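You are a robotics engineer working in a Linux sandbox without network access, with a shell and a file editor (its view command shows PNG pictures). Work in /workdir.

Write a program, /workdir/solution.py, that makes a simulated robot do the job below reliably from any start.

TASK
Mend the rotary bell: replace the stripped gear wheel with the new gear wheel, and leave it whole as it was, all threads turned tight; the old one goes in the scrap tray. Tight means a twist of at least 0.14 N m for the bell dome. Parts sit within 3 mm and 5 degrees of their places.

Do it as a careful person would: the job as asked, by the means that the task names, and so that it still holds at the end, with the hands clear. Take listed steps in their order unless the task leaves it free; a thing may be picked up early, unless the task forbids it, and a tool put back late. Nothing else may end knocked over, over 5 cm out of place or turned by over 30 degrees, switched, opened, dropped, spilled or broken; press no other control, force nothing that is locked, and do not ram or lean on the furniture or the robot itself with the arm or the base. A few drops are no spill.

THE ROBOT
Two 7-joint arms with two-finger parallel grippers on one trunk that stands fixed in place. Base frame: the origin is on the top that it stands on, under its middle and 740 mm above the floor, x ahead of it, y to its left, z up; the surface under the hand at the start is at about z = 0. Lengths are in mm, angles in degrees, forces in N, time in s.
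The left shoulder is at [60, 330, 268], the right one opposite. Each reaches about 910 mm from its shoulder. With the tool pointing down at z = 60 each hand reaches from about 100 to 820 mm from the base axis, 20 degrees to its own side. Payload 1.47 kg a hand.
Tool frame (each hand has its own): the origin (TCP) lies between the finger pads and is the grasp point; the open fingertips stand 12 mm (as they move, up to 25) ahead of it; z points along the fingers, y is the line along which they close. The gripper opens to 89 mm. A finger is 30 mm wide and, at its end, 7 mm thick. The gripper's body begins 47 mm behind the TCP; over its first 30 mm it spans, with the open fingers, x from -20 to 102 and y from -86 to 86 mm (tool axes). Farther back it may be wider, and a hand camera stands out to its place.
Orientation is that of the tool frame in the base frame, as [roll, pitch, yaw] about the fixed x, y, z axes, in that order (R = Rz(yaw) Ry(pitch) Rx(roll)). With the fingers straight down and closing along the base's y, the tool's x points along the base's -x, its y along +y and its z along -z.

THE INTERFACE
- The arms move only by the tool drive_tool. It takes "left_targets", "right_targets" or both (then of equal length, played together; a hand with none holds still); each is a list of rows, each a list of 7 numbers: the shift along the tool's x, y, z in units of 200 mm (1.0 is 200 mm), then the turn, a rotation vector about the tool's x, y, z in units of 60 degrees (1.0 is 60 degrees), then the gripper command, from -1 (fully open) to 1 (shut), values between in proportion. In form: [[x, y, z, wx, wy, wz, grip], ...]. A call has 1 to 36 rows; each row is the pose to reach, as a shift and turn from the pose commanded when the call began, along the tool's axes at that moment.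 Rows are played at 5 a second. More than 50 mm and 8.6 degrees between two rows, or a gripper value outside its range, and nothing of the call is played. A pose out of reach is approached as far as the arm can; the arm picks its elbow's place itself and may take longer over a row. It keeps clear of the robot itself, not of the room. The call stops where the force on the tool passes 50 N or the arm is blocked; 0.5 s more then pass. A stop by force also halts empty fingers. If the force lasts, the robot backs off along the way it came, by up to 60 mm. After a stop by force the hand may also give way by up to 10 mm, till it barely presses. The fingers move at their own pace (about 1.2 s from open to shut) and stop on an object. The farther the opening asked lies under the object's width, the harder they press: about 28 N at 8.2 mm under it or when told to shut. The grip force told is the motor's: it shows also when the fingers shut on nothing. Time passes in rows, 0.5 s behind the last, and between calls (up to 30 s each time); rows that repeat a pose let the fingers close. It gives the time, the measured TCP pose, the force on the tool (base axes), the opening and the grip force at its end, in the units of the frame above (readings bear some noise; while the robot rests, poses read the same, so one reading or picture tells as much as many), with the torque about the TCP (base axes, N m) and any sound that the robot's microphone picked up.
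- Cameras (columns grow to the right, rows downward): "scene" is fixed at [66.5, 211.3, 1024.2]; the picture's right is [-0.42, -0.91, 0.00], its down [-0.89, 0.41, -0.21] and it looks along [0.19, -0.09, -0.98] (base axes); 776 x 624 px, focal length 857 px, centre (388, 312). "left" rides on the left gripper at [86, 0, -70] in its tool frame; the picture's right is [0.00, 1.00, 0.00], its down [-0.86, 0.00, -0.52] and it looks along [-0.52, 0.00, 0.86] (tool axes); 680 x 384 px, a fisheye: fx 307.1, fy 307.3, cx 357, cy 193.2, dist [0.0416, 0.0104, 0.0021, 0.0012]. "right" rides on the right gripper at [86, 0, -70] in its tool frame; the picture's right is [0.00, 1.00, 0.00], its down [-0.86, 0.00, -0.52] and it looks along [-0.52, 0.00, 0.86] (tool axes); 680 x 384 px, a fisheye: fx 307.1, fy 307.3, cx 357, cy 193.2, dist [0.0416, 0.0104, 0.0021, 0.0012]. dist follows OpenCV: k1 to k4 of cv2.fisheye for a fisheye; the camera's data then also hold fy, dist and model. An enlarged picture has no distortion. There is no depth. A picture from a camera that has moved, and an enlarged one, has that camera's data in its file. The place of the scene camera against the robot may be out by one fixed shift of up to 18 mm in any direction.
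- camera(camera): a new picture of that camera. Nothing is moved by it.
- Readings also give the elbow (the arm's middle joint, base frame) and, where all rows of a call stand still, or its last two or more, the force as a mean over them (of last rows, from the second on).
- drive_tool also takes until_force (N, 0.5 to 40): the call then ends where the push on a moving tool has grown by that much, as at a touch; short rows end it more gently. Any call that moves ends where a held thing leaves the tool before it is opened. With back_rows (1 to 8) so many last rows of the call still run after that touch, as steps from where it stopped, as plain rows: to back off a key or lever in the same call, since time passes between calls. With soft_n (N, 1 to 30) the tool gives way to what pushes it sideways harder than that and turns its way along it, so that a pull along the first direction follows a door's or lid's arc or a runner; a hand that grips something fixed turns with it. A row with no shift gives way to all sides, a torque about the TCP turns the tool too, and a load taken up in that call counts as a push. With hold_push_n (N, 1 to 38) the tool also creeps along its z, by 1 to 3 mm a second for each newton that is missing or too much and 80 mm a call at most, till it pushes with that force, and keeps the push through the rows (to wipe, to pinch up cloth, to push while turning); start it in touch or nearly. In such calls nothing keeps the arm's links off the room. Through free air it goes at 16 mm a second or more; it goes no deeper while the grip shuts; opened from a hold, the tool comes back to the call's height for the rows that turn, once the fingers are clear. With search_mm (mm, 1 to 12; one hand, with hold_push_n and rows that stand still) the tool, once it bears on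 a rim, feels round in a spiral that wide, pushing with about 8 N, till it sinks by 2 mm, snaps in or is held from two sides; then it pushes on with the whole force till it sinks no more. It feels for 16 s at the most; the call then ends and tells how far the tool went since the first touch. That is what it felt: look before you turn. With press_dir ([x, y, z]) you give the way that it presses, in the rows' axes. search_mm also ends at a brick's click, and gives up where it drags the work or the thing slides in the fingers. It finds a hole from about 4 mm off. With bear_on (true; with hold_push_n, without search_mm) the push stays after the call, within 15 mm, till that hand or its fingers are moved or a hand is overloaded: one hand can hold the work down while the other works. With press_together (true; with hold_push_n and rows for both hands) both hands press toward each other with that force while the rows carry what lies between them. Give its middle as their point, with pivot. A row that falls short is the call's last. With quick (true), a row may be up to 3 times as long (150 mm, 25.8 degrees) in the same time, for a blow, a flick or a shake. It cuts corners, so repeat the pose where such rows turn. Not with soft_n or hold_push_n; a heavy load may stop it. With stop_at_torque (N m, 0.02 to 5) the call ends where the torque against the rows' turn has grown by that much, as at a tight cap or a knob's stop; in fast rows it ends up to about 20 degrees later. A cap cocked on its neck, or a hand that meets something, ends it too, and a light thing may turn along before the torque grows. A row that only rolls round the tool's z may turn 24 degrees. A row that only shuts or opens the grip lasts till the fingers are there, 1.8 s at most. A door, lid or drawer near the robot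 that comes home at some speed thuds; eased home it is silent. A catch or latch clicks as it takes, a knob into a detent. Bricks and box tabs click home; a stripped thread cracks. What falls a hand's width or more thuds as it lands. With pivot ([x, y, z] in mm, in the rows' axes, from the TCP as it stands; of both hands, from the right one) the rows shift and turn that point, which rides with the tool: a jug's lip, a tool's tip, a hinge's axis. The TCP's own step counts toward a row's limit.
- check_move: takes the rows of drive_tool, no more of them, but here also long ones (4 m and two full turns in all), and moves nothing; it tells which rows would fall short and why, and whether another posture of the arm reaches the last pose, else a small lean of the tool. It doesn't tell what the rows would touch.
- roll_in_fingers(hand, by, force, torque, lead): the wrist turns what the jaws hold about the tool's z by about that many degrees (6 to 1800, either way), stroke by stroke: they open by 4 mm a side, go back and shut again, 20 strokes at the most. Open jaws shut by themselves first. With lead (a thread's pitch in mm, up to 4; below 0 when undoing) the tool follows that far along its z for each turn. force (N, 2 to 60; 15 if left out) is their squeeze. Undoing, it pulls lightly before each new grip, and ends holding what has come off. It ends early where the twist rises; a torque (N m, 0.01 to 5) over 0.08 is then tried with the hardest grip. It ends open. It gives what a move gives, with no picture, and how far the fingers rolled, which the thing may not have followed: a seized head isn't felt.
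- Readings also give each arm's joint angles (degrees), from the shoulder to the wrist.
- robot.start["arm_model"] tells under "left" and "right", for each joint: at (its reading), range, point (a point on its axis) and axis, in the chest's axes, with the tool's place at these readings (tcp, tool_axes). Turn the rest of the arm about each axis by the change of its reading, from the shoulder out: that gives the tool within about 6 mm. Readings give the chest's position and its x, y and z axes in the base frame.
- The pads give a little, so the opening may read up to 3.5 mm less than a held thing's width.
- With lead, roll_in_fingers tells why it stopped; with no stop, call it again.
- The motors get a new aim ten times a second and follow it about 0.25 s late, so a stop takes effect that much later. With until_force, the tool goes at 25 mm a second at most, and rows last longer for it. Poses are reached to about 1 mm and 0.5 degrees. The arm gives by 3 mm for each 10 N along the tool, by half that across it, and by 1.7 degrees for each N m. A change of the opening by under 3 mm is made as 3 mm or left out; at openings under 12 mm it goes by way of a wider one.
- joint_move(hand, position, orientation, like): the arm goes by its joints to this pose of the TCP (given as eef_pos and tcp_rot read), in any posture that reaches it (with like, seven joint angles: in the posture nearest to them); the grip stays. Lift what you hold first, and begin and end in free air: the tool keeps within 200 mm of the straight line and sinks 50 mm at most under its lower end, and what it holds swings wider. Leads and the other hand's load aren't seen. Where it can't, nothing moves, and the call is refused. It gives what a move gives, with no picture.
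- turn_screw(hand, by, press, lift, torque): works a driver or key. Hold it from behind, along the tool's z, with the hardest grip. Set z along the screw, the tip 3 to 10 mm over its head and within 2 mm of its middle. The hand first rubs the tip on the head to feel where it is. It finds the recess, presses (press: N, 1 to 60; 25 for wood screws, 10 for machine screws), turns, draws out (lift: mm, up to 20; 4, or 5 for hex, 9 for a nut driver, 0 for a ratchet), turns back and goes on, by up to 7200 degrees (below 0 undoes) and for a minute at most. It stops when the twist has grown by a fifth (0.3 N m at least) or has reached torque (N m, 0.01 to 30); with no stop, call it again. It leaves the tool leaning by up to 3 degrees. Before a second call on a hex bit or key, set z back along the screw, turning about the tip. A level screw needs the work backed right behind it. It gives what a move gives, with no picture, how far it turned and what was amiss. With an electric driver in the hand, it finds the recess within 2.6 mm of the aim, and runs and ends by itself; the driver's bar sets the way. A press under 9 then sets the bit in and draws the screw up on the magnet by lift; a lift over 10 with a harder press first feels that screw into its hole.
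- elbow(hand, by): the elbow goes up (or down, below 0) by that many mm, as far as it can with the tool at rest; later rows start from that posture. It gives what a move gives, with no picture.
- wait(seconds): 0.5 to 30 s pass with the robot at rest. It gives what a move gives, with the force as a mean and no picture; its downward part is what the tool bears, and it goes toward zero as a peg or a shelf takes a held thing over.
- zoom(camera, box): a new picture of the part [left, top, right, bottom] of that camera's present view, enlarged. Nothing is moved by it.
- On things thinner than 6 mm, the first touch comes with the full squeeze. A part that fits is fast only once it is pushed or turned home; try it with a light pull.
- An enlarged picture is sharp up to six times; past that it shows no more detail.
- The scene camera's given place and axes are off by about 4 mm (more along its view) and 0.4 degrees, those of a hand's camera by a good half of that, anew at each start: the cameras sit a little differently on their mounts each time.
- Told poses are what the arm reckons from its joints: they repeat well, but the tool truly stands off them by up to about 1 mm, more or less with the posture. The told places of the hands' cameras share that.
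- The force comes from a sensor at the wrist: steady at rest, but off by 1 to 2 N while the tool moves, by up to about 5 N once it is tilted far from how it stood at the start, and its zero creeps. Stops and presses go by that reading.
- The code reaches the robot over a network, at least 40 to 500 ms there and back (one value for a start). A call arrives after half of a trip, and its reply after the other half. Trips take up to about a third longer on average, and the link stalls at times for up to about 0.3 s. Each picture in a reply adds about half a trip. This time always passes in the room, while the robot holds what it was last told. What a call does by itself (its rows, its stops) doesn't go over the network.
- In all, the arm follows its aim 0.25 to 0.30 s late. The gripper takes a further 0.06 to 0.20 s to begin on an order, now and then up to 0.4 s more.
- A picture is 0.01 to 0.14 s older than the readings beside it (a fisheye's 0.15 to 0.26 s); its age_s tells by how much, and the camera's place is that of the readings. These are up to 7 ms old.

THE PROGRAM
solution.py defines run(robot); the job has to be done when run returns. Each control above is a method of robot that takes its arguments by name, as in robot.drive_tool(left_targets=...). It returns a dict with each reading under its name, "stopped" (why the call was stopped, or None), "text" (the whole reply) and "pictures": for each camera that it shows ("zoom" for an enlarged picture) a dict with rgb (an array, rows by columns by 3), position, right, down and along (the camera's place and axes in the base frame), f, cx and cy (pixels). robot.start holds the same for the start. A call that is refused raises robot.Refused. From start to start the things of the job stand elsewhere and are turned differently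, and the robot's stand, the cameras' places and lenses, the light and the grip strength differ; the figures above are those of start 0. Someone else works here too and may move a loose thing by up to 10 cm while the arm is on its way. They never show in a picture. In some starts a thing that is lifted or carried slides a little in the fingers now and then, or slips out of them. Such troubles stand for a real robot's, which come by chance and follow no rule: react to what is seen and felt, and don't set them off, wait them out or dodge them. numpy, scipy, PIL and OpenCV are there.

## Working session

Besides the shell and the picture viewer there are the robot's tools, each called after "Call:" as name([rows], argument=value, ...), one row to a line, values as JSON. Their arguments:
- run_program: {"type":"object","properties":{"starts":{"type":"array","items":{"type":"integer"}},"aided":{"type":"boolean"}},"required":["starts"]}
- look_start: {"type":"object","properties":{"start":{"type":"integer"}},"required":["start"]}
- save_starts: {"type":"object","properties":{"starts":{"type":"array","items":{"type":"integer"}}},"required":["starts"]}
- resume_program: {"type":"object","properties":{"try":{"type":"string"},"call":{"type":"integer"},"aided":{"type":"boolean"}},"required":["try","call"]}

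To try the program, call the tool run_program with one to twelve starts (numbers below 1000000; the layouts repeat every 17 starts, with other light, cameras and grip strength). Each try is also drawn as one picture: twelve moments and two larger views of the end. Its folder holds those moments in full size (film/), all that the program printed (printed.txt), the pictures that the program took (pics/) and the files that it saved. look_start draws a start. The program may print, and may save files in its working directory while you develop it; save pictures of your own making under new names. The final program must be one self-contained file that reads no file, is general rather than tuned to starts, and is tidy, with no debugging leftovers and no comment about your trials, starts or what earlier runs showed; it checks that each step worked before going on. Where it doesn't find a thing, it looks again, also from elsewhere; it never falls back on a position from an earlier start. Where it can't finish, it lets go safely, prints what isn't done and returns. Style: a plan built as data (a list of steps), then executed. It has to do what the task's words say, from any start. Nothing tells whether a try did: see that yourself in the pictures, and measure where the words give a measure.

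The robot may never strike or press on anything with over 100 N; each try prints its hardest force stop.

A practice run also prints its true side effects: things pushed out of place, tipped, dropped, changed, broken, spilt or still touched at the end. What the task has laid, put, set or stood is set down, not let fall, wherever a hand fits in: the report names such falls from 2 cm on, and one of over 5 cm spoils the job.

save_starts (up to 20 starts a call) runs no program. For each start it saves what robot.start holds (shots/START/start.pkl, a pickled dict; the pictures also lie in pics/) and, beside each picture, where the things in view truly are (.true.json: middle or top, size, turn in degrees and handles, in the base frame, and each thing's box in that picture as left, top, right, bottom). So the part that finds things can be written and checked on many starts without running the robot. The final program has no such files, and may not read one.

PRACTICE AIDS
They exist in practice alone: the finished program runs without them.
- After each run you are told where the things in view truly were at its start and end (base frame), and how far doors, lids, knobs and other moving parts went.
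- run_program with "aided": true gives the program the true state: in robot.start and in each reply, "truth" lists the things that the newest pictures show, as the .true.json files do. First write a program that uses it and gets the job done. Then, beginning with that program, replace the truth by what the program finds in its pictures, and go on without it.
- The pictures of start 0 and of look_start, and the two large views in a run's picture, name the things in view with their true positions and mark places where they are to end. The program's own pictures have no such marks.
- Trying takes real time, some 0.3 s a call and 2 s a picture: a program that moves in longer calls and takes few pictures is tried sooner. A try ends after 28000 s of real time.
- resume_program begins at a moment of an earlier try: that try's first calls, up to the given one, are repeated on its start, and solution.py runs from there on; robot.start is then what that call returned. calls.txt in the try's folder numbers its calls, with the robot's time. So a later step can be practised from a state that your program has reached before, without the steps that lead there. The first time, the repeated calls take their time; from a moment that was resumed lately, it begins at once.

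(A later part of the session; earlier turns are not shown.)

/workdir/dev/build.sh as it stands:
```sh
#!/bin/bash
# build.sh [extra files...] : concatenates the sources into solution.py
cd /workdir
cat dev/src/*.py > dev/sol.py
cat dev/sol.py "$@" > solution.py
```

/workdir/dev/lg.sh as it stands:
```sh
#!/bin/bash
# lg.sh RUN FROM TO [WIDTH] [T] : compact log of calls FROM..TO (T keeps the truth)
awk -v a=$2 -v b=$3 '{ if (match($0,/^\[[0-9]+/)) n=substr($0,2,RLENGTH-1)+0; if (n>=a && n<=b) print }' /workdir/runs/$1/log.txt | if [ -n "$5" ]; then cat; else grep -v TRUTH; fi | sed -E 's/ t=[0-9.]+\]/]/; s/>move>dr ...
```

```bash
cd /workdir && dev/build.sh && cat > dev/flip.sh <<'E'
#!/bin/bash
for d in /workdir/runs/$1_start*; do echo "== $(basename $d)"; awk '/TRUTH retaining collar/{n=substr($1,2)+0; t=$NF; z=$(NF-2); sub(/\]/,"",z); k=(t<20?"up":(t>160?"FLIP":(t>84&&t<96?"side":"tilt")))":"(z+0<9?"lo":"hi"); if (n>95 && k!=p) printf "%d:%s(%s) ", n,k,t; p=k} /heard: snap/{printf "SNAP "} /PRINT/{printf "<%s> ", $NF}' $d/log.txt; echo; done
E
chmod +x dev/flip.sh; dev/flip.sh 054; for a in "72 191" "74 192" "76 194"; do set -- $a; echo "== $1"; dev/lg.sh 054_start$1 $(($2-10)) $(($2+1)) 190 T | grep -v "TRUTH \(bell\|new\|str\|scrap\)" | grep -v "check every\|camera" | sed -E 's/ J \[.*//; s/pick_up>//; s/take_fallen>//'; done
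```

```text
== 054_start70
118:up:lo(0) 152:up:hi(0) 159:tilt:hi(68) 161:tilt:lo(69) 162:side:lo(90) 191:side:hi(90) 193:tilt:hi(97) 200:tilt:lo(159) 201:FLIP:lo(180) 230:FLIP:hi(180) 292:FLIP:lo(180) <down> 326:FLIP:hi(179) 333:tilt:hi(112) 335:tilt:lo(112) 336:side:lo(90) 362:side:hi(90) 364:tilt:hi(83) 371:tilt:lo(21) 372:up:lo(0) 399:up:hi(0) SNAP <mended.> 
== 054_start72
118:up:lo(0) 150:up:hi(1) 158:tilt:hi(68) 160:tilt:lo(68) 161:side:lo(90) <collar> 230:side:hi(90) 238:side:lo(90) 268:side:hi(90) 274:tilt:hi(155) 276:tilt:lo(156) 305:FLIP:lo(180) 306:FLIP:hi(180) 361:FLIP:lo(180) <down> 396:FLIP:hi(179) 404:tilt:hi(112) 406:tilt:lo(112) 407:side:lo(90) 438:side:hi(90) 440:tilt:hi(84) 447:tilt:lo(22) 448:up:lo(0) 475:up:hi(0) SNAP <mended.> 
== 054_start73
96:up:hi(0) 125:up:lo(1) 157:up:hi(1) 164:tilt:hi(68) 169:side:lo(90) 197:side:hi(90) 199:tilt:hi(96) 206:tilt:lo(158) 207:FLIP:lo(180) 236:FLIP:hi(180) 293:FLIP:lo(180) <down> 323:FLIP:hi(179) 330:tilt:hi(112) 332:tilt:lo(112) 333:side:lo(90) 364:side:hi(90) 371:tilt:hi(22) 373:tilt:lo(23) 374:up:lo(0) 403:up:hi(1) SNAP <mended.> 
== 054_start74
122:up:lo(0) 151:up:hi(0) 158:tilt:hi(68) 160:tilt:lo(68) 161:side:lo(90) <collar> 235:side:hi(90) 243:side:lo(90) 274:side:hi(90) 281:tilt:hi(157) 283:tilt:lo(157) 284:FLIP:lo(180) 313:FLIP:hi(180) 369:FLIP:lo(177) <down> 399:FLIP:hi(180) 406:tilt:hi(112) 408:tilt:lo(112) 409:side:lo(90) 439:side:hi(90) 447:side:lo(90) 477:side:hi(90) 479:tilt:hi(84) 487:FLIP:lo(180) 527:FLIP:hi(180) 590:FLIP:lo(180) <down> 623:FLIP:hi(180) 630:tilt:hi(112) 632:tilt:lo(112) 633:side:lo(90) 663:side:hi(90) 671:side:lo(90) 
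== 054_start76
118:up:lo(1) 152:up:hi(0) 161:tilt:hi(68) 163:tilt:lo(68) 164:side:lo(90) <collar> 235:side:hi(90) 243:side:lo(90) 271:side:hi(91) 273:tilt:hi(98) 281:tilt:lo(159) 282:FLIP:lo(180) 306:FLIP:hi(180) 369:FLIP:lo(180) <down> 404:FLIP:hi(179) 413:tilt:hi(112) 415:tilt:lo(112) 416:side:lo(90) 445:side:hi(90) 447:tilt:hi(82) 452:tilt:lo(20) 453:up:lo(0) 482:up:hi(0) SNAP <mended.> 
== 054_start77
116:up:lo(0) 150:up:hi(1) 158:tilt:hi(68) 160:tilt:lo(68) 161:side:lo(90) 188:side:hi(90) 194:side:lo(93) <fingers> 195:up:lo(0) 237:up:hi(0) SNAP <mended.> 
== 054_start78
120:up:lo(0) 149:up:hi(0) 154:tilt:hi(68) 156:tilt:lo(68) 157:side:lo(90) 181:side:hi(90) 186:tilt:hi(96) 188:side:hi(95) 189:tilt:hi(157) 191:tilt:lo(157) 192:FLIP:lo(180) 221:FLIP:hi(180) 283:FLIP:lo(180) <down> 313:FLIP:hi(180) 320:tilt:hi(112) 322:tilt:lo(112) 323:side:lo(90) 352:side:hi(90) 354:tilt:hi(84) 362:tilt:lo(22) 363:up:lo(0) 389:up:hi(1) SNAP <mended.> 
== 054_start79
118:up:lo(0) 152:up:hi(1) 160:tilt:hi(68) 162:tilt:lo(68) 163:side:lo(90) 192:side:hi(90) 199:tilt:hi(157) 201:tilt:lo(157) 202:FLIP:lo(180) 226:FLIP:hi(180) 228:tilt:hi(101) <fingers> 229:side:lo(90) 269:side:hi(90) 275:tilt:hi(156) 277:tilt:lo(156) 278:FLIP:lo(180) 307:FLIP:hi(180) 367:FLIP:lo(180) <down> 399:FLIP:hi(180) 407:tilt:hi(112) 409:tilt:lo(112) 410:side:lo(90) 440:side:hi(90) 450:tilt:hi(25) 452:tilt:lo(25) 453:up:lo(0) 479:up:hi(0) SNAP <mended.> 
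== 72
[181] reach_in>grip 1 pos [393.2, -157.8, 142.4] yaw -90.1 F [-0.2, -1.2, 0.0] Tz 0.01 op 24.0 0.0
[182] reach_in>travel>mv 6 pos [317.2, 20.6, 142.5] yaw -90.1 F [-0.4, -0.7, -0.2] Tz 0.0 op 24.0 0.0
[183] reach_in>travel>swing 5 pos [317.2, 19.8, 142.3] yaw -0.1 F [-0.1, -0.4, -0.4] Tz 0.0 op 24.0 0.1
[184] reach_in>travel>mv 8 pos [410.7, -158.3, 142.0] yaw -0.3 F [-0.4, -0.5, 0.0] Tz 0.0 op 24.0 0.1
[185] reach_in>mv 2 pos [411.4, -158.3, 142.4] yaw -0.5 F [-0.5, -0.2, 0.0] Tz 0.0 op 24.0 0.2
[186] reach_in>mv 12 {uf 5} pos [410.4, -158.0, 37.1] yaw -0.5 F [-0.1, -0.1, 0.0] Tz 0.0 op 24.0 0.1
[186] TRUTH retaining collar [448.0, -126.0, 6.0] 88.0 90
[187] reach_in>drive 8 {uf 4} pos [410.7, -157.6, 26.8] yaw -0.4 F [-0.2, -0.4, -0.5] Tz 0.0 op 24.0 0.0
[188] reach_in>centre_on>drive 2 pos [410.5, -158.0, 27.1] yaw -0.5 F [0.0, -0.4, -0.2] Tz 0.0 op 24.0 0.0
[189] reach_in>centre_on>drive 2 pos [411.5, -158.6, 28.1] yaw -0.5 F [-0.5, 0.0, -0.1] Tz 0.0 op 24.0 0.1
[190] reach_in>centre_on>drive 2 pos [410.6, -158.0, 28.1] yaw -0.5 F [-0.5, 0.2, -0.3] Tz 0.0 op 24.0 0.1
[191] close_fingers>grip 1 pos [410.8, -158.0, 26.9] yaw -0.5 F [-0.3, -0.4, -0.1] Tz 0.0 op 0.0 23.0
[191] PRINT put the collar back: the fingers did not close on the retaining collar
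[192] let_go>grip 1 pos [410.8, -158.0, 26.9] yaw -0.5 F [-0.2, -0.6, 0.0] Tz -0.01 op 0.0 22.7
== 74
[182] reach_in>travel>mv 8 pos [268.0, 170.2, 142.4] yaw -89.9 F [-0.2, -0.1, 0.0] Tz 0.0 op 24.4 0.0
[183] reach_in>travel>swing 9 pos [268.4, 169.5, 142.7] yaw 80.3 F [0.0, -0.1, 0.0] Tz 0.01 op 24.4 0.1
[184] reach_in>travel>swing 3 pos [267.7, 169.8, 142.3] yaw 132.7 F [0.0, 0.0, 0.0] Tz 0.0 op 24.4 0.1
[185] reach_in>travel>mv 9 pos [311.5, -70.8, 142.3] yaw 132.0 F [0.2, -0.2, 0.0] Tz 0.0 op 24.4 0.0
[186] reach_in>mv 2 pos [311.5, -70.7, 142.2] yaw 132.0 F [0.0, 0.1, 0.0] Tz 0.0 op 24.4 0.1
[187] reach_in>mv 12 {uf 5} pos [312.0, -69.5, 36.4] yaw 132.5 F [-0.2, -0.1, 0.1] Tz 0.01 op 24.4 0.1
[187] TRUTH retaining collar [368.0, -65.0, 6.0] 42.0 90
[188] reach_in>drive 8 {uf 4} pos [311.9, -70.0, 26.2] yaw 132.5 F [-0.2, 0.3, 0.0] Tz 0.0 op 24.4 0.0
[189] reach_in>centre_on>drive 2 pos [311.9, -70.0, 26.3] yaw 132.5 F [-0.2, 0.3, 0.0] Tz -0.01 op 24.4 0.1
[190] reach_in>centre_on>drive 2 pos [312.8, -71.1, 26.1] yaw 132.5 F [-0.1, 0.1, 0.1] Tz 0.0 op 24.4 0.0
[191] reach_in>centre_on>drive 2 pos [312.2, -70.7, 25.9] yaw 132.3 F [-0.1, 0.0, 0.0] Tz 0.01 op 24.4 0.0
[192] close_fingers>grip 1 pos [312.0, -70.6, 27.1] yaw 132.3 F [0.0, 0.2, -0.1] Tz 0.01 op 0.0 22.7
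[192] PRINT put the collar back: the fingers did not close on the retaining collar
[193] let_go>grip 1 pos [312.0, -70.6, 27.0] yaw 132.3 F [0.0, 0.1, -0.1] Tz 0.0 op 0.0 22.4
== 76
[184] reach_in>grip 1 pos [274.8, 257.1, 142.4] yaw -89.9 F [0.0, -0.3, -0.1] Tz 0.02 op 23.9 0.0
[185] reach_in>travel>mv 5 pos [317.5, 119.5, 141.7] yaw -90.0 F [-0.2, -0.5, -0.3] Tz 0.01 op 23.9 0.0
[186] reach_in>travel>swing 7 pos [317.4, 119.6, 141.9] yaw 44.6 F [0.0, -0.5, 0.0] Tz 0.01 op 23.9 0.0
[187] reach_in>travel>mv 6 pos [286.4, 267.8, 142.1] yaw 44.4 F [0.2, -0.4, 0.1] Tz 0.02 op 23.9 0.1
[188] reach_in>mv 2 pos [286.6, 268.2, 142.0] yaw 44.3 F [0.1, -0.5, 0.0] Tz 0.01 op 23.9 0.1
[189] reach_in>mv 12 {uf 5} pos [286.4, 269.2, 37.0] yaw 44.3 F [-0.4, -0.2, -0.1] Tz 0.02 op 23.9 0.1
[189] TRUTH retaining collar [335.0, 302.0, 6.0] 132.0 90
[190] reach_in>drive 8 {uf 4} pos [286.5, 268.1, 27.2] yaw 44.3 F [0.1, -0.2, -0.1] Tz 0.01 op 23.9 0.0
[191] reach_in>centre_on>drive 2 pos [286.7, 268.0, 27.2] yaw 44.8 F [-0.2, -0.2, -0.3] Tz 0.01 op 23.9 0.1
[192] reach_in>centre_on>drive 2 pos [286.8, 268.4, 26.0] yaw 44.3 F [0.0, -0.4, 0.0] Tz 0.01 op 23.9 0.1
[193] reach_in>centre_on>drive 2 pos [285.8, 267.8, 27.0] yaw 44.8 F [-0.1, -0.4, -0.5] Tz 0.01 op 23.9 0.0
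[194] close_fingers>grip 1 pos [285.8, 267.8, 27.0] yaw 44.8 F [-0.1, -0.4, -0.4] Tz 0.01 op 0.0 22.2
[194] PRINT put the collar back: the fingers did not close on the retaining collar
[195] let_go>grip 1 pos [285.8, 267.8, 27.0] yaw 44.8 F [-0.1, -0.4, -0.5] Tz 0.01 op 0.0 22.7
```

```bash
cd /workdir && cp solution.py /tmp/sol_before.py && dev/build.sh && cmp solution.py /tmp/sol_before.py && echo same; wc -l solution.py; ls; ls runs 2>/dev/null | tail -5
```

```text
same
1779 solution.py
dev
pics
runs
shots
solution.py
start0
054_start74
054_start76
054_start77
054_start78
054_start79
```

```bash
cd /workdir && cat dev/src/i_plan.py dev/src/h_actions.py
```

```text
# ----------------------------------------------------------------------- plan

@dataclass(frozen=True)
class Step:
    words: str
    action: Callable
    arguments: tuple = ()
    needed: bool = True     # whether the later steps depend on it


PLAN = [
    Step("take the right hand out of the way", clear_idle_arm),
    Step("find the things", survey),
    Step("measure the bell", measure_dome),
    Step("unscrew the dome and set it aside", set_aside, (DOME,)),
    Step("measure the opened bell", measure_works),
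    Step("put the collar on its peg", put_on, (COLLAR, MIDDLE_PEG)),
    Step("put the striker on its peg", put_on, (STRIKER, TALL_PEG)),
    Step("measure the gear's pin", measure_pin),
    Step("put the stripped gear wheel in the scrap tray", scrap, (OLD_GEAR,), needed=False),
    Step("fit the new gear wheel", put_on, (NEW_GEAR, PIN)),
    Step("put the striker back", put_on, (STRIKER, POST_FOOT)),
    Step("put the collar back", put_on, (COLLAR, POST_GROOVE)),
    Step("snap the collar home", snap_collar),
    Step("start the dome on its thread", close_bell),
    Step("turn the dome tight", tighten_dome),
    Step("take the hand clear", stand_clear),
]


def attempt(shop, step):
    """Carries out one step of the plan, letting go and trying again after a mishap; tells whether it was done."""
    troubles = (Mishap, shop.robot.Refused, np.linalg.LinAlgError)
    shop.tried = []
    for _ in range(TRIES):
        try:
            step.action(shop, *step.arguments)
            return True
        except troubles as trouble:
            print(f"{step.words}: {trouble}")
        with suppress(*troubles):
            let_go(shop)
    return False


def run(robot):
    shop, undone = Workshop(robot), []
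    for step in PLAN:
        if any(earlier.needed for earlier in undone) or not attempt(shop, step):
            undone.append(step)
    print("Not done: " + "; ".join(step.words for step in undone) if undone else "The bell is mended.")
# ------------------------------------------------------ finding and measuring

def clear_idle_arm(shop):
    """Takes the right hand up and out to its own side."""
    idle = Arm(shop.robot, "right")
    idle.move(idle.aim.at_height(max(idle.aim.p[2], 340)))
    idle.move(Pose([260, -500, 340], idle.aim.R))


def survey(shop):
    """Finds the bell, the board, the tray and the new gear wheel, and maps the bare table."""
    arm = shop.arm
    arm.move(arm.aim.at_height(max(arm.aim.p[2], SURVEY_HEIGHT)))
    arm.move(Pose([320, 330, SURVEY_HEIGHT], arm.aim.R))
    wanted = {DOME: THREAD, NEW_GEAR: TABLE}
    for count, view in enumerate(shop.stations(), 1):
        shop.note_surface(view)
        for part, seat in wanted.items():
            for point in shop.spots(part, view, seat.height)[:3]:
                pose = part not in shop.places and shop.sight(part, upright(point), 12, depth=18 * (part is DOME))
                if pose:
                    shop.places[part], shop.seats[part] = pose, seat
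        if count >= len(LOOKOUTS) and shop.board and shop.tray and len(shop.places) == len(wanted):
            break
    else:
        raise Mishap("the bell, the board, the tray and the new gear wheel are not all in sight")
    shop.bell = min((shop.places[DOME].at_height(0).spun(yaw) for yaw in range(0, 180, 10)),
                    key=lambda stand: shop.free[map_box(stand, *STAND_SIZE)].mean())


def measure_dome(shop):
    """Looks at the dome from three sides, which also tells how the camera sits on the hand."""
    views = []
    for yaw in (90, 180, 270):
        shop.travel(shop.bell.p, yaw, 150)
        views.append(shop.close_view(shop.bell.p + [0, 0, 74], 48))
    fit = calibrate(views, dome_outline, shop.bell.raised(THREAD.height))
    if fit.score < GOOD_FIT - 0.05:
        raise Mishap("the dome's outline is not clear")
    shop.correction = shop.correction @ fit.camera_change
    shop.places[DOME], shop.bell = fit.pose, fit.pose.at_height(0)


def sight_striker(shop):
    """The striker's pose on the post, however it is turned."""
    striker = shop.sight(STRIKER, shop.home(POST_FOOT), 2, any_yaw=True)
    if not striker:
        raise Mishap("the striker is not seen in the bell")
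    return striker


def measure_works(shop):
    """Measures the opened bell, and the camera's place on the hand more finely."""
    shop.arm.grip(60)
    views = []
    for yaw, height in ((90, 200), (180, 135), (270, 135), (90, 135)):
        shop.travel(shop.bell.p, yaw, height)
        views.append(shop.close_view(shop.bell.p + [0, 0, 68], 36))
    first = match(views[-1], base_and_collar_outline, [shop.bell.spun(spin) for spin in range(0, 360, 3)],
                  (2, 2, 0), (2, 2, 0, 0, 0, 5))
    fit = refine(views, base_and_collar_outline, first.pose, (2, 2, 0, 0, 0, 2),
                 camera_spread=(1, 1, 1.5, 0.25, 0.25, 0.25), reaches=(1.5, 1, 0.7, 0.5, 0.35, 0.25))
    if fit.score < GOOD_FIT - 0.1:
        raise Mishap("the opened bell's outline is not clear")
    shop.correction, shop.bell = shop.correction @ fit.camera_change, fit.pose
    shop.work_yaw = (shop.bell.yaw + 180 - 20) % 180 + 20
    shop.places[COLLAR], shop.seats[COLLAR] = shop.home(POST_GROOVE), POST_GROOVE
    shop.places[STRIKER], shop.seats[STRIKER] = sight_striker(shop), POST_FOOT


def measure_pin(shop):
    """The stripped gear wheel shows where its pin stands and how the teeth lie."""
    shop.arm.grip(40)
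    expected = shop.home(PIN)
    shop.travel(expected.p, shop.work_yaw, 125)
    bell, gear = shop.sight_bell(), shop.sight(OLD_GEAR, expected, 4)
    if not gear:
        raise Mishap("the stripped gear wheel is not seen in the bell")
    shop.places[OLD_GEAR], shop.seats[OLD_GEAR] = gear, PIN
    shop.homes[PIN] = (bell.inverse() @ gear).at_height(PIN.height)


def find_board(shop):
    """Measures the board where it was seen, or else wherever a wide view shows it."""
    sightings = (shop.note_surface(view)[0] for view in shop.stations(shop.board.p))
    for board in chain([shop.board], filter(None, sightings)):
        shop.travel(board.p + 15 * heading(shop.work_yaw), shop.work_yaw)
        if shop.sight_board(board.p, 88, 9):
            return
    raise Mishap("the board is nowhere to be seen")


def find_tray(shop):
    shop.travel([np.clip(shop.tray.p[0], 220, 340), shop.tray.p[1] + 10], USUAL_YAW, 190)
    if not any(shop.note_surface(view)[1] for view in chain([shop.wide_view()], shop.stations(shop.tray.p))):
        raise Mishap("the scrap tray is nowhere to be seen")


def locate(shop, part, yaw):
    """Looks at a part where it was left, from above and from close by; searches for it if it is not there."""
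    seat = shop.seats[part]
    pose = None if seat is ASTRAY else shop.places[part]
    if pose:
        shop.travel(pose.p, yaw)
    if pose and seat.on != "bell":
        pose = shop.sight(part, pose, 12)
    if pose:
        shop.arm.move(hand_pose(pose.p + [0, 0, part.height + 55], yaw), step=25, settle=2)
        pose = shop.sight(part, pose, 4)
    if pose:
        shop.places[part] = pose
    else:
        shop.search(part)


# --------------------------------------------------------------- taking parts

def grasp_yaw(shop, part):
    pose, seat = shop.places[part], shop.seats[part]
    if seat.on in ("bell", "board"):
        return shop.work_yaw + (wrap(pose.yaw - shop.work_yaw, 180) if part is STRIKER else 0)
    if seat is ASTRAY:
        return shop.work_yaw
    shop.look_round(pose.p)
    return shop.best_yaw(part, pose)


def close_fingers(shop, part, narrowest, widest):
    arm = shop.arm
    zero = arm.force
    arm.grip(max(narrowest - 7, 0))
    if not narrowest < arm.opening < widest or np.linalg.norm(arm.force - zero) > 9:
        raise Mishap(f"the fingers did not close on the {part.name}")
    shop.held, arm.held_width = part, arm.opening
    shop.grasp = arm.pose.inverse() @ shop.places[part]


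def unscrew_dome(shop, grasp):
    """Undoes the dome under a light pull, so that it rises as soon as its thread ends."""
    arm = shop.arm
    for _ in range(8):
        arm.swing(STROKE_START)
        arm.move(hand_pose(grasp, STROKE_START), step=3)
        zero = arm.force
        arm.grip(DOME.width - 10)
        arm.screw(grasp, STROKE, THREAD_PITCH, 15, rise=2.2)
        grasp = grasp + [0, 0, THREAD_PITCH * STROKE / 360]
        if (arm.force - zero)[2] > -1.8:
            arm.drive(arm.aim.raised(6), step=1.5, until_force=4)
            if arm.pose.p[2] > grasp[2] + 6:
                return
        arm.drive(hand_pose(arm.pose.p, arm.yaw), step=3, loaded=True)
        arm.grip(DOME.width + DOME.spare)
    raise Mishap("the dome does not come off its thread")


def take_standing(shop, part, yaw):
    """Takes an upright part from above and lifts it off whatever it stands on."""
    arm, pose, seat = shop.arm, shop.places[part], shop.seats[part]
    screwed = part is DOME and distance(pose.p, shop.bell.p) < 3
    grasp = hand_pose(pose.p + [0, 0, part.grip_height + 0.5 * screwed], yaw)
    if seat is ASTRAY:
        grips = shop.upright_grips(part, pose, [0] if part is DOME else np.linspace(-1, 1, 5) * (15 - part.inset))
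        grasp = reach_in(shop, part, grips, part.width + part.spare).tool
    else:
        arm.move(grasp.raised(6), step=8, until_force=5)
        arm.move(grasp, step=3, until_force=4)
        arm.centre_on(grasp)
    if screwed:
        unscrew_dome(shop, grasp.p)
    close_fingers(shop, part, part.width - 3, part.width + 2)
    if screwed:
        shop.grasp = grasp.inverse() @ pose
    arm.move(arm.aim.raised(seat.lead + 8), step=3)


def reach_in(shop, part, grips, opening):
    """Chooses one of these grips, goes over it and down as far as the fingers get, and gives the choice."""
    shop.look_round(shop.places[part].p)
    arm, grip = shop.arm, shop.roomiest(part, grips, opening)
    arm.grip(opening)
    shop.travel(grip.tool.p, grip.yaw)
    arm.move(grip.tool.at_height(CRUISE))
    arm.move(grip.tool.raised(10), step=10, until_force=5)
    arm.drive(grip.tool, step=1.5, until_force=4)
    if not arm.stopped:
        arm.centre_on(grip.tool)
    return grip


def righting_moves(part, pose, floor):
    """The ways to handle a fallen part: a cost, the hand's yaw, its lean to take it and its lean to lay it down.

    A way with no lean only fetches the part to where there is room to turn it.
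    """
    facing = bearing(-pose.R[:, 2])
    if part is STRIKER:
        facing += wrap(pose.yaw + 90 - facing, 180)
    fetches = [(1 + abs(wrap(angle, 180)) / 45 + abs(wrap(angle, 90)) / 15, facing + angle, 0, 0)
               for angle in range(0, 360, 5)]
    if pose.tilt > UPSIDE_DOWN:
        leans = (-6, STEEPEST_LEAN) if part is COLLAR else (STEEPEST_LEAN, BACKWARD_LEAN)
        return fetches + [(0, yaw, *leans) for yaw in YAWS if part is not STRIKER]
    if part is STRIKER and pose.tilt > STEEPEST_LEAN + 20:      # it would topple again: first rest it on its pinion
        return fetches + [(0, facing, 0, pose.tilt - STEEPEST_LEAN - 6)]
    height = pose.apply([0, 0, part.waist])[2] - floor
    steepest_dip = math.degrees(math.asin(np.clip((height + 0.7 - part.inset) / 26, 0, 0.35)))
    dip = np.clip(pose.tilt - STEEPEST_LEAN, 0, steepest_dip)
    return fetches + [(0, facing, -dip, min(STEEPEST_LEAN, pose.tilt - dip)),
                      (0.5, facing, 0, min(STEEPEST_LEAN, pose.tilt))]


def tip_striker(shop):
    """Tips the upside-down striker onto its side: one fingertip leads its pinion over in an arc."""
    arm, pose, opening = shop.arm, shop.places[STRIKER], 24
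    across, heights = [-9, -4.3, 1, 6.6, 13.3, 18, 21, 23.5], [14, 14, 16, 16.7, 16, 14, 11.5, 9.5]
    paths = {}
    for yaw, side in product((pose.yaw % 180, pose.yaw % 180 + 180), (-90, 90)):
        tool = hand_pose([*pose.p[:2], fingertip_lead(opening)], yaw)
        path = [tool.shifted((step + opening / 2) * heading(yaw + side)).raised(np.interp(step, across, heights))
                for step in np.linspace(across[0], across[-1], 30)]
        paths[Grip(shop.room(STRIKER).crowding(path[-1], opening), yaw, path[0])] = path
    path = paths[reach_in(shop, STRIKER, paths, opening)]
    arm.follow(path, until_force=5)
    shop.places[STRIKER] = pose.shifted((path[-1].p - path[0].p) / 2)


def take_fallen(shop, part, as_it_lies):
    """Takes a fallen part by its waist, and gives the lean at which to lay it down."""
    arm, pose = shop.arm, shop.places[part]
    waist, opening = pose.apply([0, 0, part.waist]), 2 * part.radius + 12
    floor = min(shop.floor(waist), waist[2] - 3)
    grips = [Grip(cost, yaw % 360, corner_pose(part, waist, yaw, take_lean, floor, corner), lay_lean)
             for cost, yaw, take_lean, lay_lean in righting_moves(part, pose, floor) if not (as_it_lies and take_lean)
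             for corner in ([1] if lay_lean else [1, -1])]
    grip = reach_in(shop, part, grips, opening)
    close_fingers(shop, part, part.width / 4, opening - 4)
    arm.move(arm.aim.shifted(28 * (pose.R[:, 2] if pose.tilt < 68 else np.array([0, 0, 1]))), step=3)
    return grip.lay_lean


def pick_up(shop, part, as_it_lies=False):
    """Finds the part, stands it on its foot again if it has fallen over, and takes it."""
    for _ in range(8):
        shop.arm.grip(part.width + part.spare)
        yaw = grasp_yaw(shop, part)
        locate(shop, part, yaw)
        pose = shop.places[part]
        if pose.tilt < STANDING:
            take_standing(shop, part, grasp_yaw(shop, part) if part is STRIKER else yaw)
            return
        if part is STRIKER and pose.tilt > UPSIDE_DOWN and clearance(shop.relief() > 0)[map_cell(pose.p)] > 45:
            tip_striker(shop)
        else:
            lean = take_fallen(shop, part, as_it_lies)
            if as_it_lies:
                return
            shop.rise()
            lay_down(shop, ASTRAY, *shop.free_spot(part, lean or STEEPEST_LEAN), lean)
        shop.rise()
    raise Mishap(f"the {part.name} does not stand up")


# -------------------------------------------------------------- placing parts

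def open_fingers(shop, seat, place):
    """Lets go of the held part, which is then at this place."""
    part, shop.held = shop.held, None
    shop.places[part], shop.seats[part] = place, seat
    shop.arm.grip(min(shop.arm.opening + part.spare + 0.5, 89))
    shop.arm.move(shop.arm.aim.raised(12), step=4)


def lay_down(shop, seat, point, yaw, lean=0.0):
    """Lowers the held part over this point till it touches, and lets go.

    A dome that comes down on edge is first dragged on its rim, so that it turns over between the pads.
    """
    arm, part = shop.arm, shop.held
    sunk = hand_pose(point, yaw, lean) @ Pose(-shop.grasp.apply([0, 0, part.waist]))
    landing = sunk.raised(part.sag((sunk @ shop.grasp).tilt))
    shop.travel(sunk.p, yaw)
    arm.move(sunk.at_height(CRUISE))
    arm.move(landing.raised(12), step=12, until_force=6)
    for _ in range(3):
        arm.drive(sunk, step=1.3, until_force=3)
        if arm.pose.p[2] < landing.p[2] + 5:
            break
    held = arm.pose @ shop.grasp
    if part is DOME and 60 < held.tilt < 120:
        arm.drag(36 * heading(bearing(-held.R[:, 2])), 18)
    open_fingers(shop, seat, (arm.pose @ shop.grasp).at_height(point[2]))


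def set_aside(shop, part):
    """Puts the part on a free place of the table."""
    pick_up(shop, part)
    shop.rise()
    lay_down(shop, TABLE, *shop.free_spot(part))
    locate(shop, part, shop.work_yaw)


def scrap(shop, part):
    """Sets the part down in the middle of the tray and looks whether it lies there."""
    pick_up(shop, part, as_it_lies=True)
    find_tray(shop)
    middle = shop.tray.at_height(TRAY.height)
    yaw = shop.best_yaw(part, middle)
    lay_down(shop, TRAY, middle.p, yaw)
    locate(shop, part, yaw)
    find_tray(shop)
    waist = (shop.tray.inverse() @ shop.places[part]).apply([0, 0, part.waist])
    if (np.abs(waist) > [TRAY_SIZE[0] / 2 - 4, TRAY_SIZE[1] / 2 - 4, 22]).any():
        raise Mishap(f"the {part.name} is not seen in the scrap tray")


def find_seat(shop, part, seat):
    """Brings the held part over its seat and gives the pose that it is to have there."""
    arm, yaw = shop.arm, shop.work_yaw
    if seat.on == "board":
        find_board(shop)
        peg = upright([PEGS[seat.name][0], 0, seat.height])
        target = shop.board @ peg
        arm.move(hand_pose([*target.p[:2], CRUISE], yaw))
        arm.move(hand_pose(target.p + [0, 0, part.grip_height + seat.lead + 35], yaw), step=25, settle=2)
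        if not shop.sight_board(target.p, 36, 3):
            raise Mishap("the board is not where it was seen")
        target = shop.board @ peg
    else:
        target = shop.home(seat)
        shop.travel(target.p, STROKE_END if seat is THREAD else yaw)
        if seat is not THREAD:
            target = shop.sight_bell() @ shop.homes[seat]
    shop.sight_in_hand()
    carried = (hand_pose(target.p, arm.yaw) @ shop.grasp).yaw
    keeps_yaw = seat.on == "bell" and part.period
    return upright(target.p, carried + (wrap(target.yaw - carried, part.period) if keeps_yaw else 0))


def lower(shop, seat, target):
    """Lowers the held part onto its post, pin or peg; tells whether it got home."""
    arm = shop.arm
    home = target @ shop.grasp.inverse()
    arm.move(home.raised(seat.lead + 10), step=12, until_force=6)
    for gap in (6, 3.5, 1.8):
        arm.move(home.raised(seat.lead + gap), step=3)
    arm.centre_on(home.raised(seat.lead + 1.8))
    for _ in range(5):
        arm.drive(home.raised(-2.5), step=1.3, until_force=3)
        left = arm.pose.p[2] - home.p[2]
        if left < seat.play:
            break
        arm.press(arm.pose.p[2] - 1.5, 3)
        if arm.pose.p[2] - home.p[2] > left - 0.7:
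            if left < seat.lead - 4:
                break
            arm.feel_for_hole()
            if arm.pose.p[2] - home.p[2] > left - 0.7:
                break
        home = Pose([*arm.pose.p[:2], home.p[2]], home.R)
    return arm.pose.p[2] - home.p[2] < seat.play


def start_thread(shop, target):
    """Turns the held dome onto the thread and tries it with a light pull."""
    arm = shop.arm
    zero = arm.force
    arm.screw(target.p, -STROKE, THREAD_PITCH, 8, rise=-1.0, stop_at_torque=0.12)
    rest = arm.aim
    arm.drive(rest.raised(3.5), step=0.6, settle=2, loaded=True)
    holds = (arm.force - zero)[2] < -2.5
    arm.drive(rest.raised(1.0), step=0.6, loaded=True)
    return holds


def check_seated(shop, part, target, play):
    """Looks whether the part sits at this place; if not, it counts as gone astray."""
    seat, seen = shop.seats[part], shop.sight_on_seat(part, target)
    if not seen or seen.p[2] - target.p[2] > play or distance(seen.p, target.p) > 3:
        shop.seats[part] = ASTRAY
        raise Mishap(f"the {part.name} is not seen on the {seat.name}")
    shop.places[part] = upright(seen.p, seen.yaw)


def put_on(shop, part, seat):
    """Takes the part, puts it on its seat, lets go and looks whether it sits there."""
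    arm = shop.arm
    if shop.seats[part] is seat:
        return
    pick_up(shop, part)
    target = find_seat(shop, part, seat)
    offsets = [reach * heading(arm.yaw + angle) for reach in (1.0, 2.0) for angle in (0, 180, 90, 270)]
    for offset in [np.zeros(3), *offsets]:
        if lower(shop, seat, target.shifted(offset)):
            break
        arm.move(arm.aim.raised(max(4, target.p[2] + seat.lead + 10 - (arm.aim @ shop.grasp).p[2])), step=3)
        shop.sight_in_hand()
    else:
        raise Mishap(f"the {part.name} does not go onto the {seat.name}")
    target = Pose([*(arm.pose @ shop.grasp).p[:2], target.p[2]], target.R)
    if seat is THREAD and not start_thread(shop, target):
        raise Mishap("the dome's thread did not take")
    open_fingers(shop, seat, target)
    arm.move(hand_pose(target.p + [0, 0, part.height + 55], arm.yaw), step=15, settle=2)
    check_seated(shop, part, target, seat.play + 0.5)


# ------------------------------------------------------------------ fastening

def press_collar(shop, home):
    """Presses on the collar with the fingertips on either side of the post; tells whether it snapped."""
    arm = shop.arm
    touch = hand_pose(home.p + [0, 0, COLLAR.height + fingertip_lead(7)], shop.work_yaw)
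    arm.grip(16)
    shop.travel(home.p, shop.work_yaw, touch.p[2] + 20)
    arm.move(touch.raised(5), step=4, until_force=4)
    arm.centre_on(touch.raised(5))
    arm.grip(7.3)
    if arm.read("grasp_force") > 5:
        raise Mishap("the fingers caught the post")
    arm.drive(touch.raised(-1), step=1, until_force=3)
    snapped = arm.press(touch.p[2] - 2.5, 34)
    arm.grip(20)
    arm.move(touch.raised(25), step=5, settle=2)
    check_seated(shop, COLLAR, home, POST_GROOVE.play + 0.5)
    return snapped


def snap_collar(shop):
    """Snaps the collar home. Upside down it looks the same but slides on loosely; then it has to be turned over."""
    home = shop.home(POST_GROOVE)
    put_on(shop, COLLAR, POST_GROOVE)
    for _ in range(3):
        if press_collar(shop, home):
            return
        if shop.places[COLLAR].p[2] < home.p[2] + 0.25:
            break
    set_aside(shop, COLLAR)
    shop.places[COLLAR], shop.seats[COLLAR] = COLLAR.end_for_end(shop.places[COLLAR]), ASTRAY
    raise Mishap("the collar did not snap, so it is taken to be upside down")


def review_works(shop):
    """Looks whether the works are whole, and turns the striker back if something has knocked it round."""
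    arm, home = shop.arm, shop.home(POST_FOOT)
    arm.grip(STRIKER.width + STRIKER.spare)
    shop.travel(home.p, shop.work_yaw, 130)
    shop.places[STRIKER] = sight_striker(shop)
    askew = wrap(shop.places[STRIKER].yaw - home.yaw, 180)
    if abs(askew) > 3:
        grasp = hand_pose(home.p + [0, 0, STRIKER.grip_height], shop.work_yaw + askew)
        shop.travel(home.p, shop.work_yaw + askew, 130)
        arm.move(grasp, step=3, until_force=4)
        arm.centre_on(grasp)
        arm.grip(STRIKER.width - 8)
        arm.screw(home.p, -askew, 0, 4, stop_at_torque=0.12)
        arm.grip(STRIKER.width + STRIKER.spare)
        arm.move(arm.aim.at_height(130), step=6, settle=2)
    for part, seat in ((STRIKER, POST_FOOT), (COLLAR, POST_GROOVE)):
        check_seated(shop, part, shop.home(seat), 1.8)


def close_bell(shop):
    """Starts the dome on its thread once the works are seen to be in order."""
    if shop.seats[DOME] is ASTRAY:
        set_aside(shop, DOME)
    if shop.seats[DOME] is not THREAD:
        review_works(shop)
        put_on(shop, DOME, THREAD)


def tighten_dome(shop):
    """Screws the dome down, then takes it again and feels that it bears the twist."""
    arm = shop.arm
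    close_bell(shop)
    grasp = hand_pose([*shop.bell.p[:2], shop.places[DOME].p[2] + DOME.grip_height + 0.3], 200)
    arm.grip(DOME.width + DOME.spare)
    shop.travel(grasp.p, 200)
    arm.move(grasp.raised(8), step=10, until_force=5)
    arm.move(grasp, step=3, until_force=4)
    arm.centre_on(grasp)
    for _ in range(3):
        arm.roll(by=1800, force=30, lead=THREAD_PITCH, torque=TIGHT)
        if "twist" in arm.stopped:
            break
    home = shop.home(THREAD)
    grasp = hand_pose(home.p + [0, 0, DOME.grip_height + 0.3], arm.yaw)
    arm.move(grasp, step=2)
    arm.centre_on(grasp)
    zero = arm.read("ft_torque")[2]
    arm.grip(DOME.width - 10)
    for _ in range(12):
        twist = arm.read("ft_torque")[2] - zero
        if twist > TIGHT - 0.02:
            break
        arm.drive(arm.aim.spun(-0.6), settle=2, loaded=True)
    arm.grip(DOME.width + DOME.spare)
    arm.move(grasp.raised(60), step=10, settle=2)
    check_seated(shop, DOME, home, 1.5)
    if twist < TIGHT - 0.02:
        raise Mishap("the dome is not tight")


def stand_clear(shop):
    shop.travel(shop.bell.p, shop.arm.yaw, 250)


def let_go(shop):
    """Leaves the hand empty and over everything; a part that it still holds is laid on the table."""
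    arm, part = shop.arm, shop.held
    arm.grip(arm.jaw)
    if part and arm.holds and arm.aim.p[2] < CRUISE - 5:
        arm.drive(arm.aim.raised(POST_FOOT.lead + 4), step=3, until_force=8)
    stuck = bool(arm.stopped)
    for _ in range(3):
        if shop.held and arm.holds and not stuck:
            with suppress(Mishap):
                shop.rise()
                lay_down(shop, ASTRAY, *shop.free_spot(part))
    if shop.held:
        open_fingers(shop, ASTRAY, arm.pose @ shop.grasp)
    elif arm.holds:
        arm.grip(min(arm.opening + 12, 89))
    shop.rise()
```

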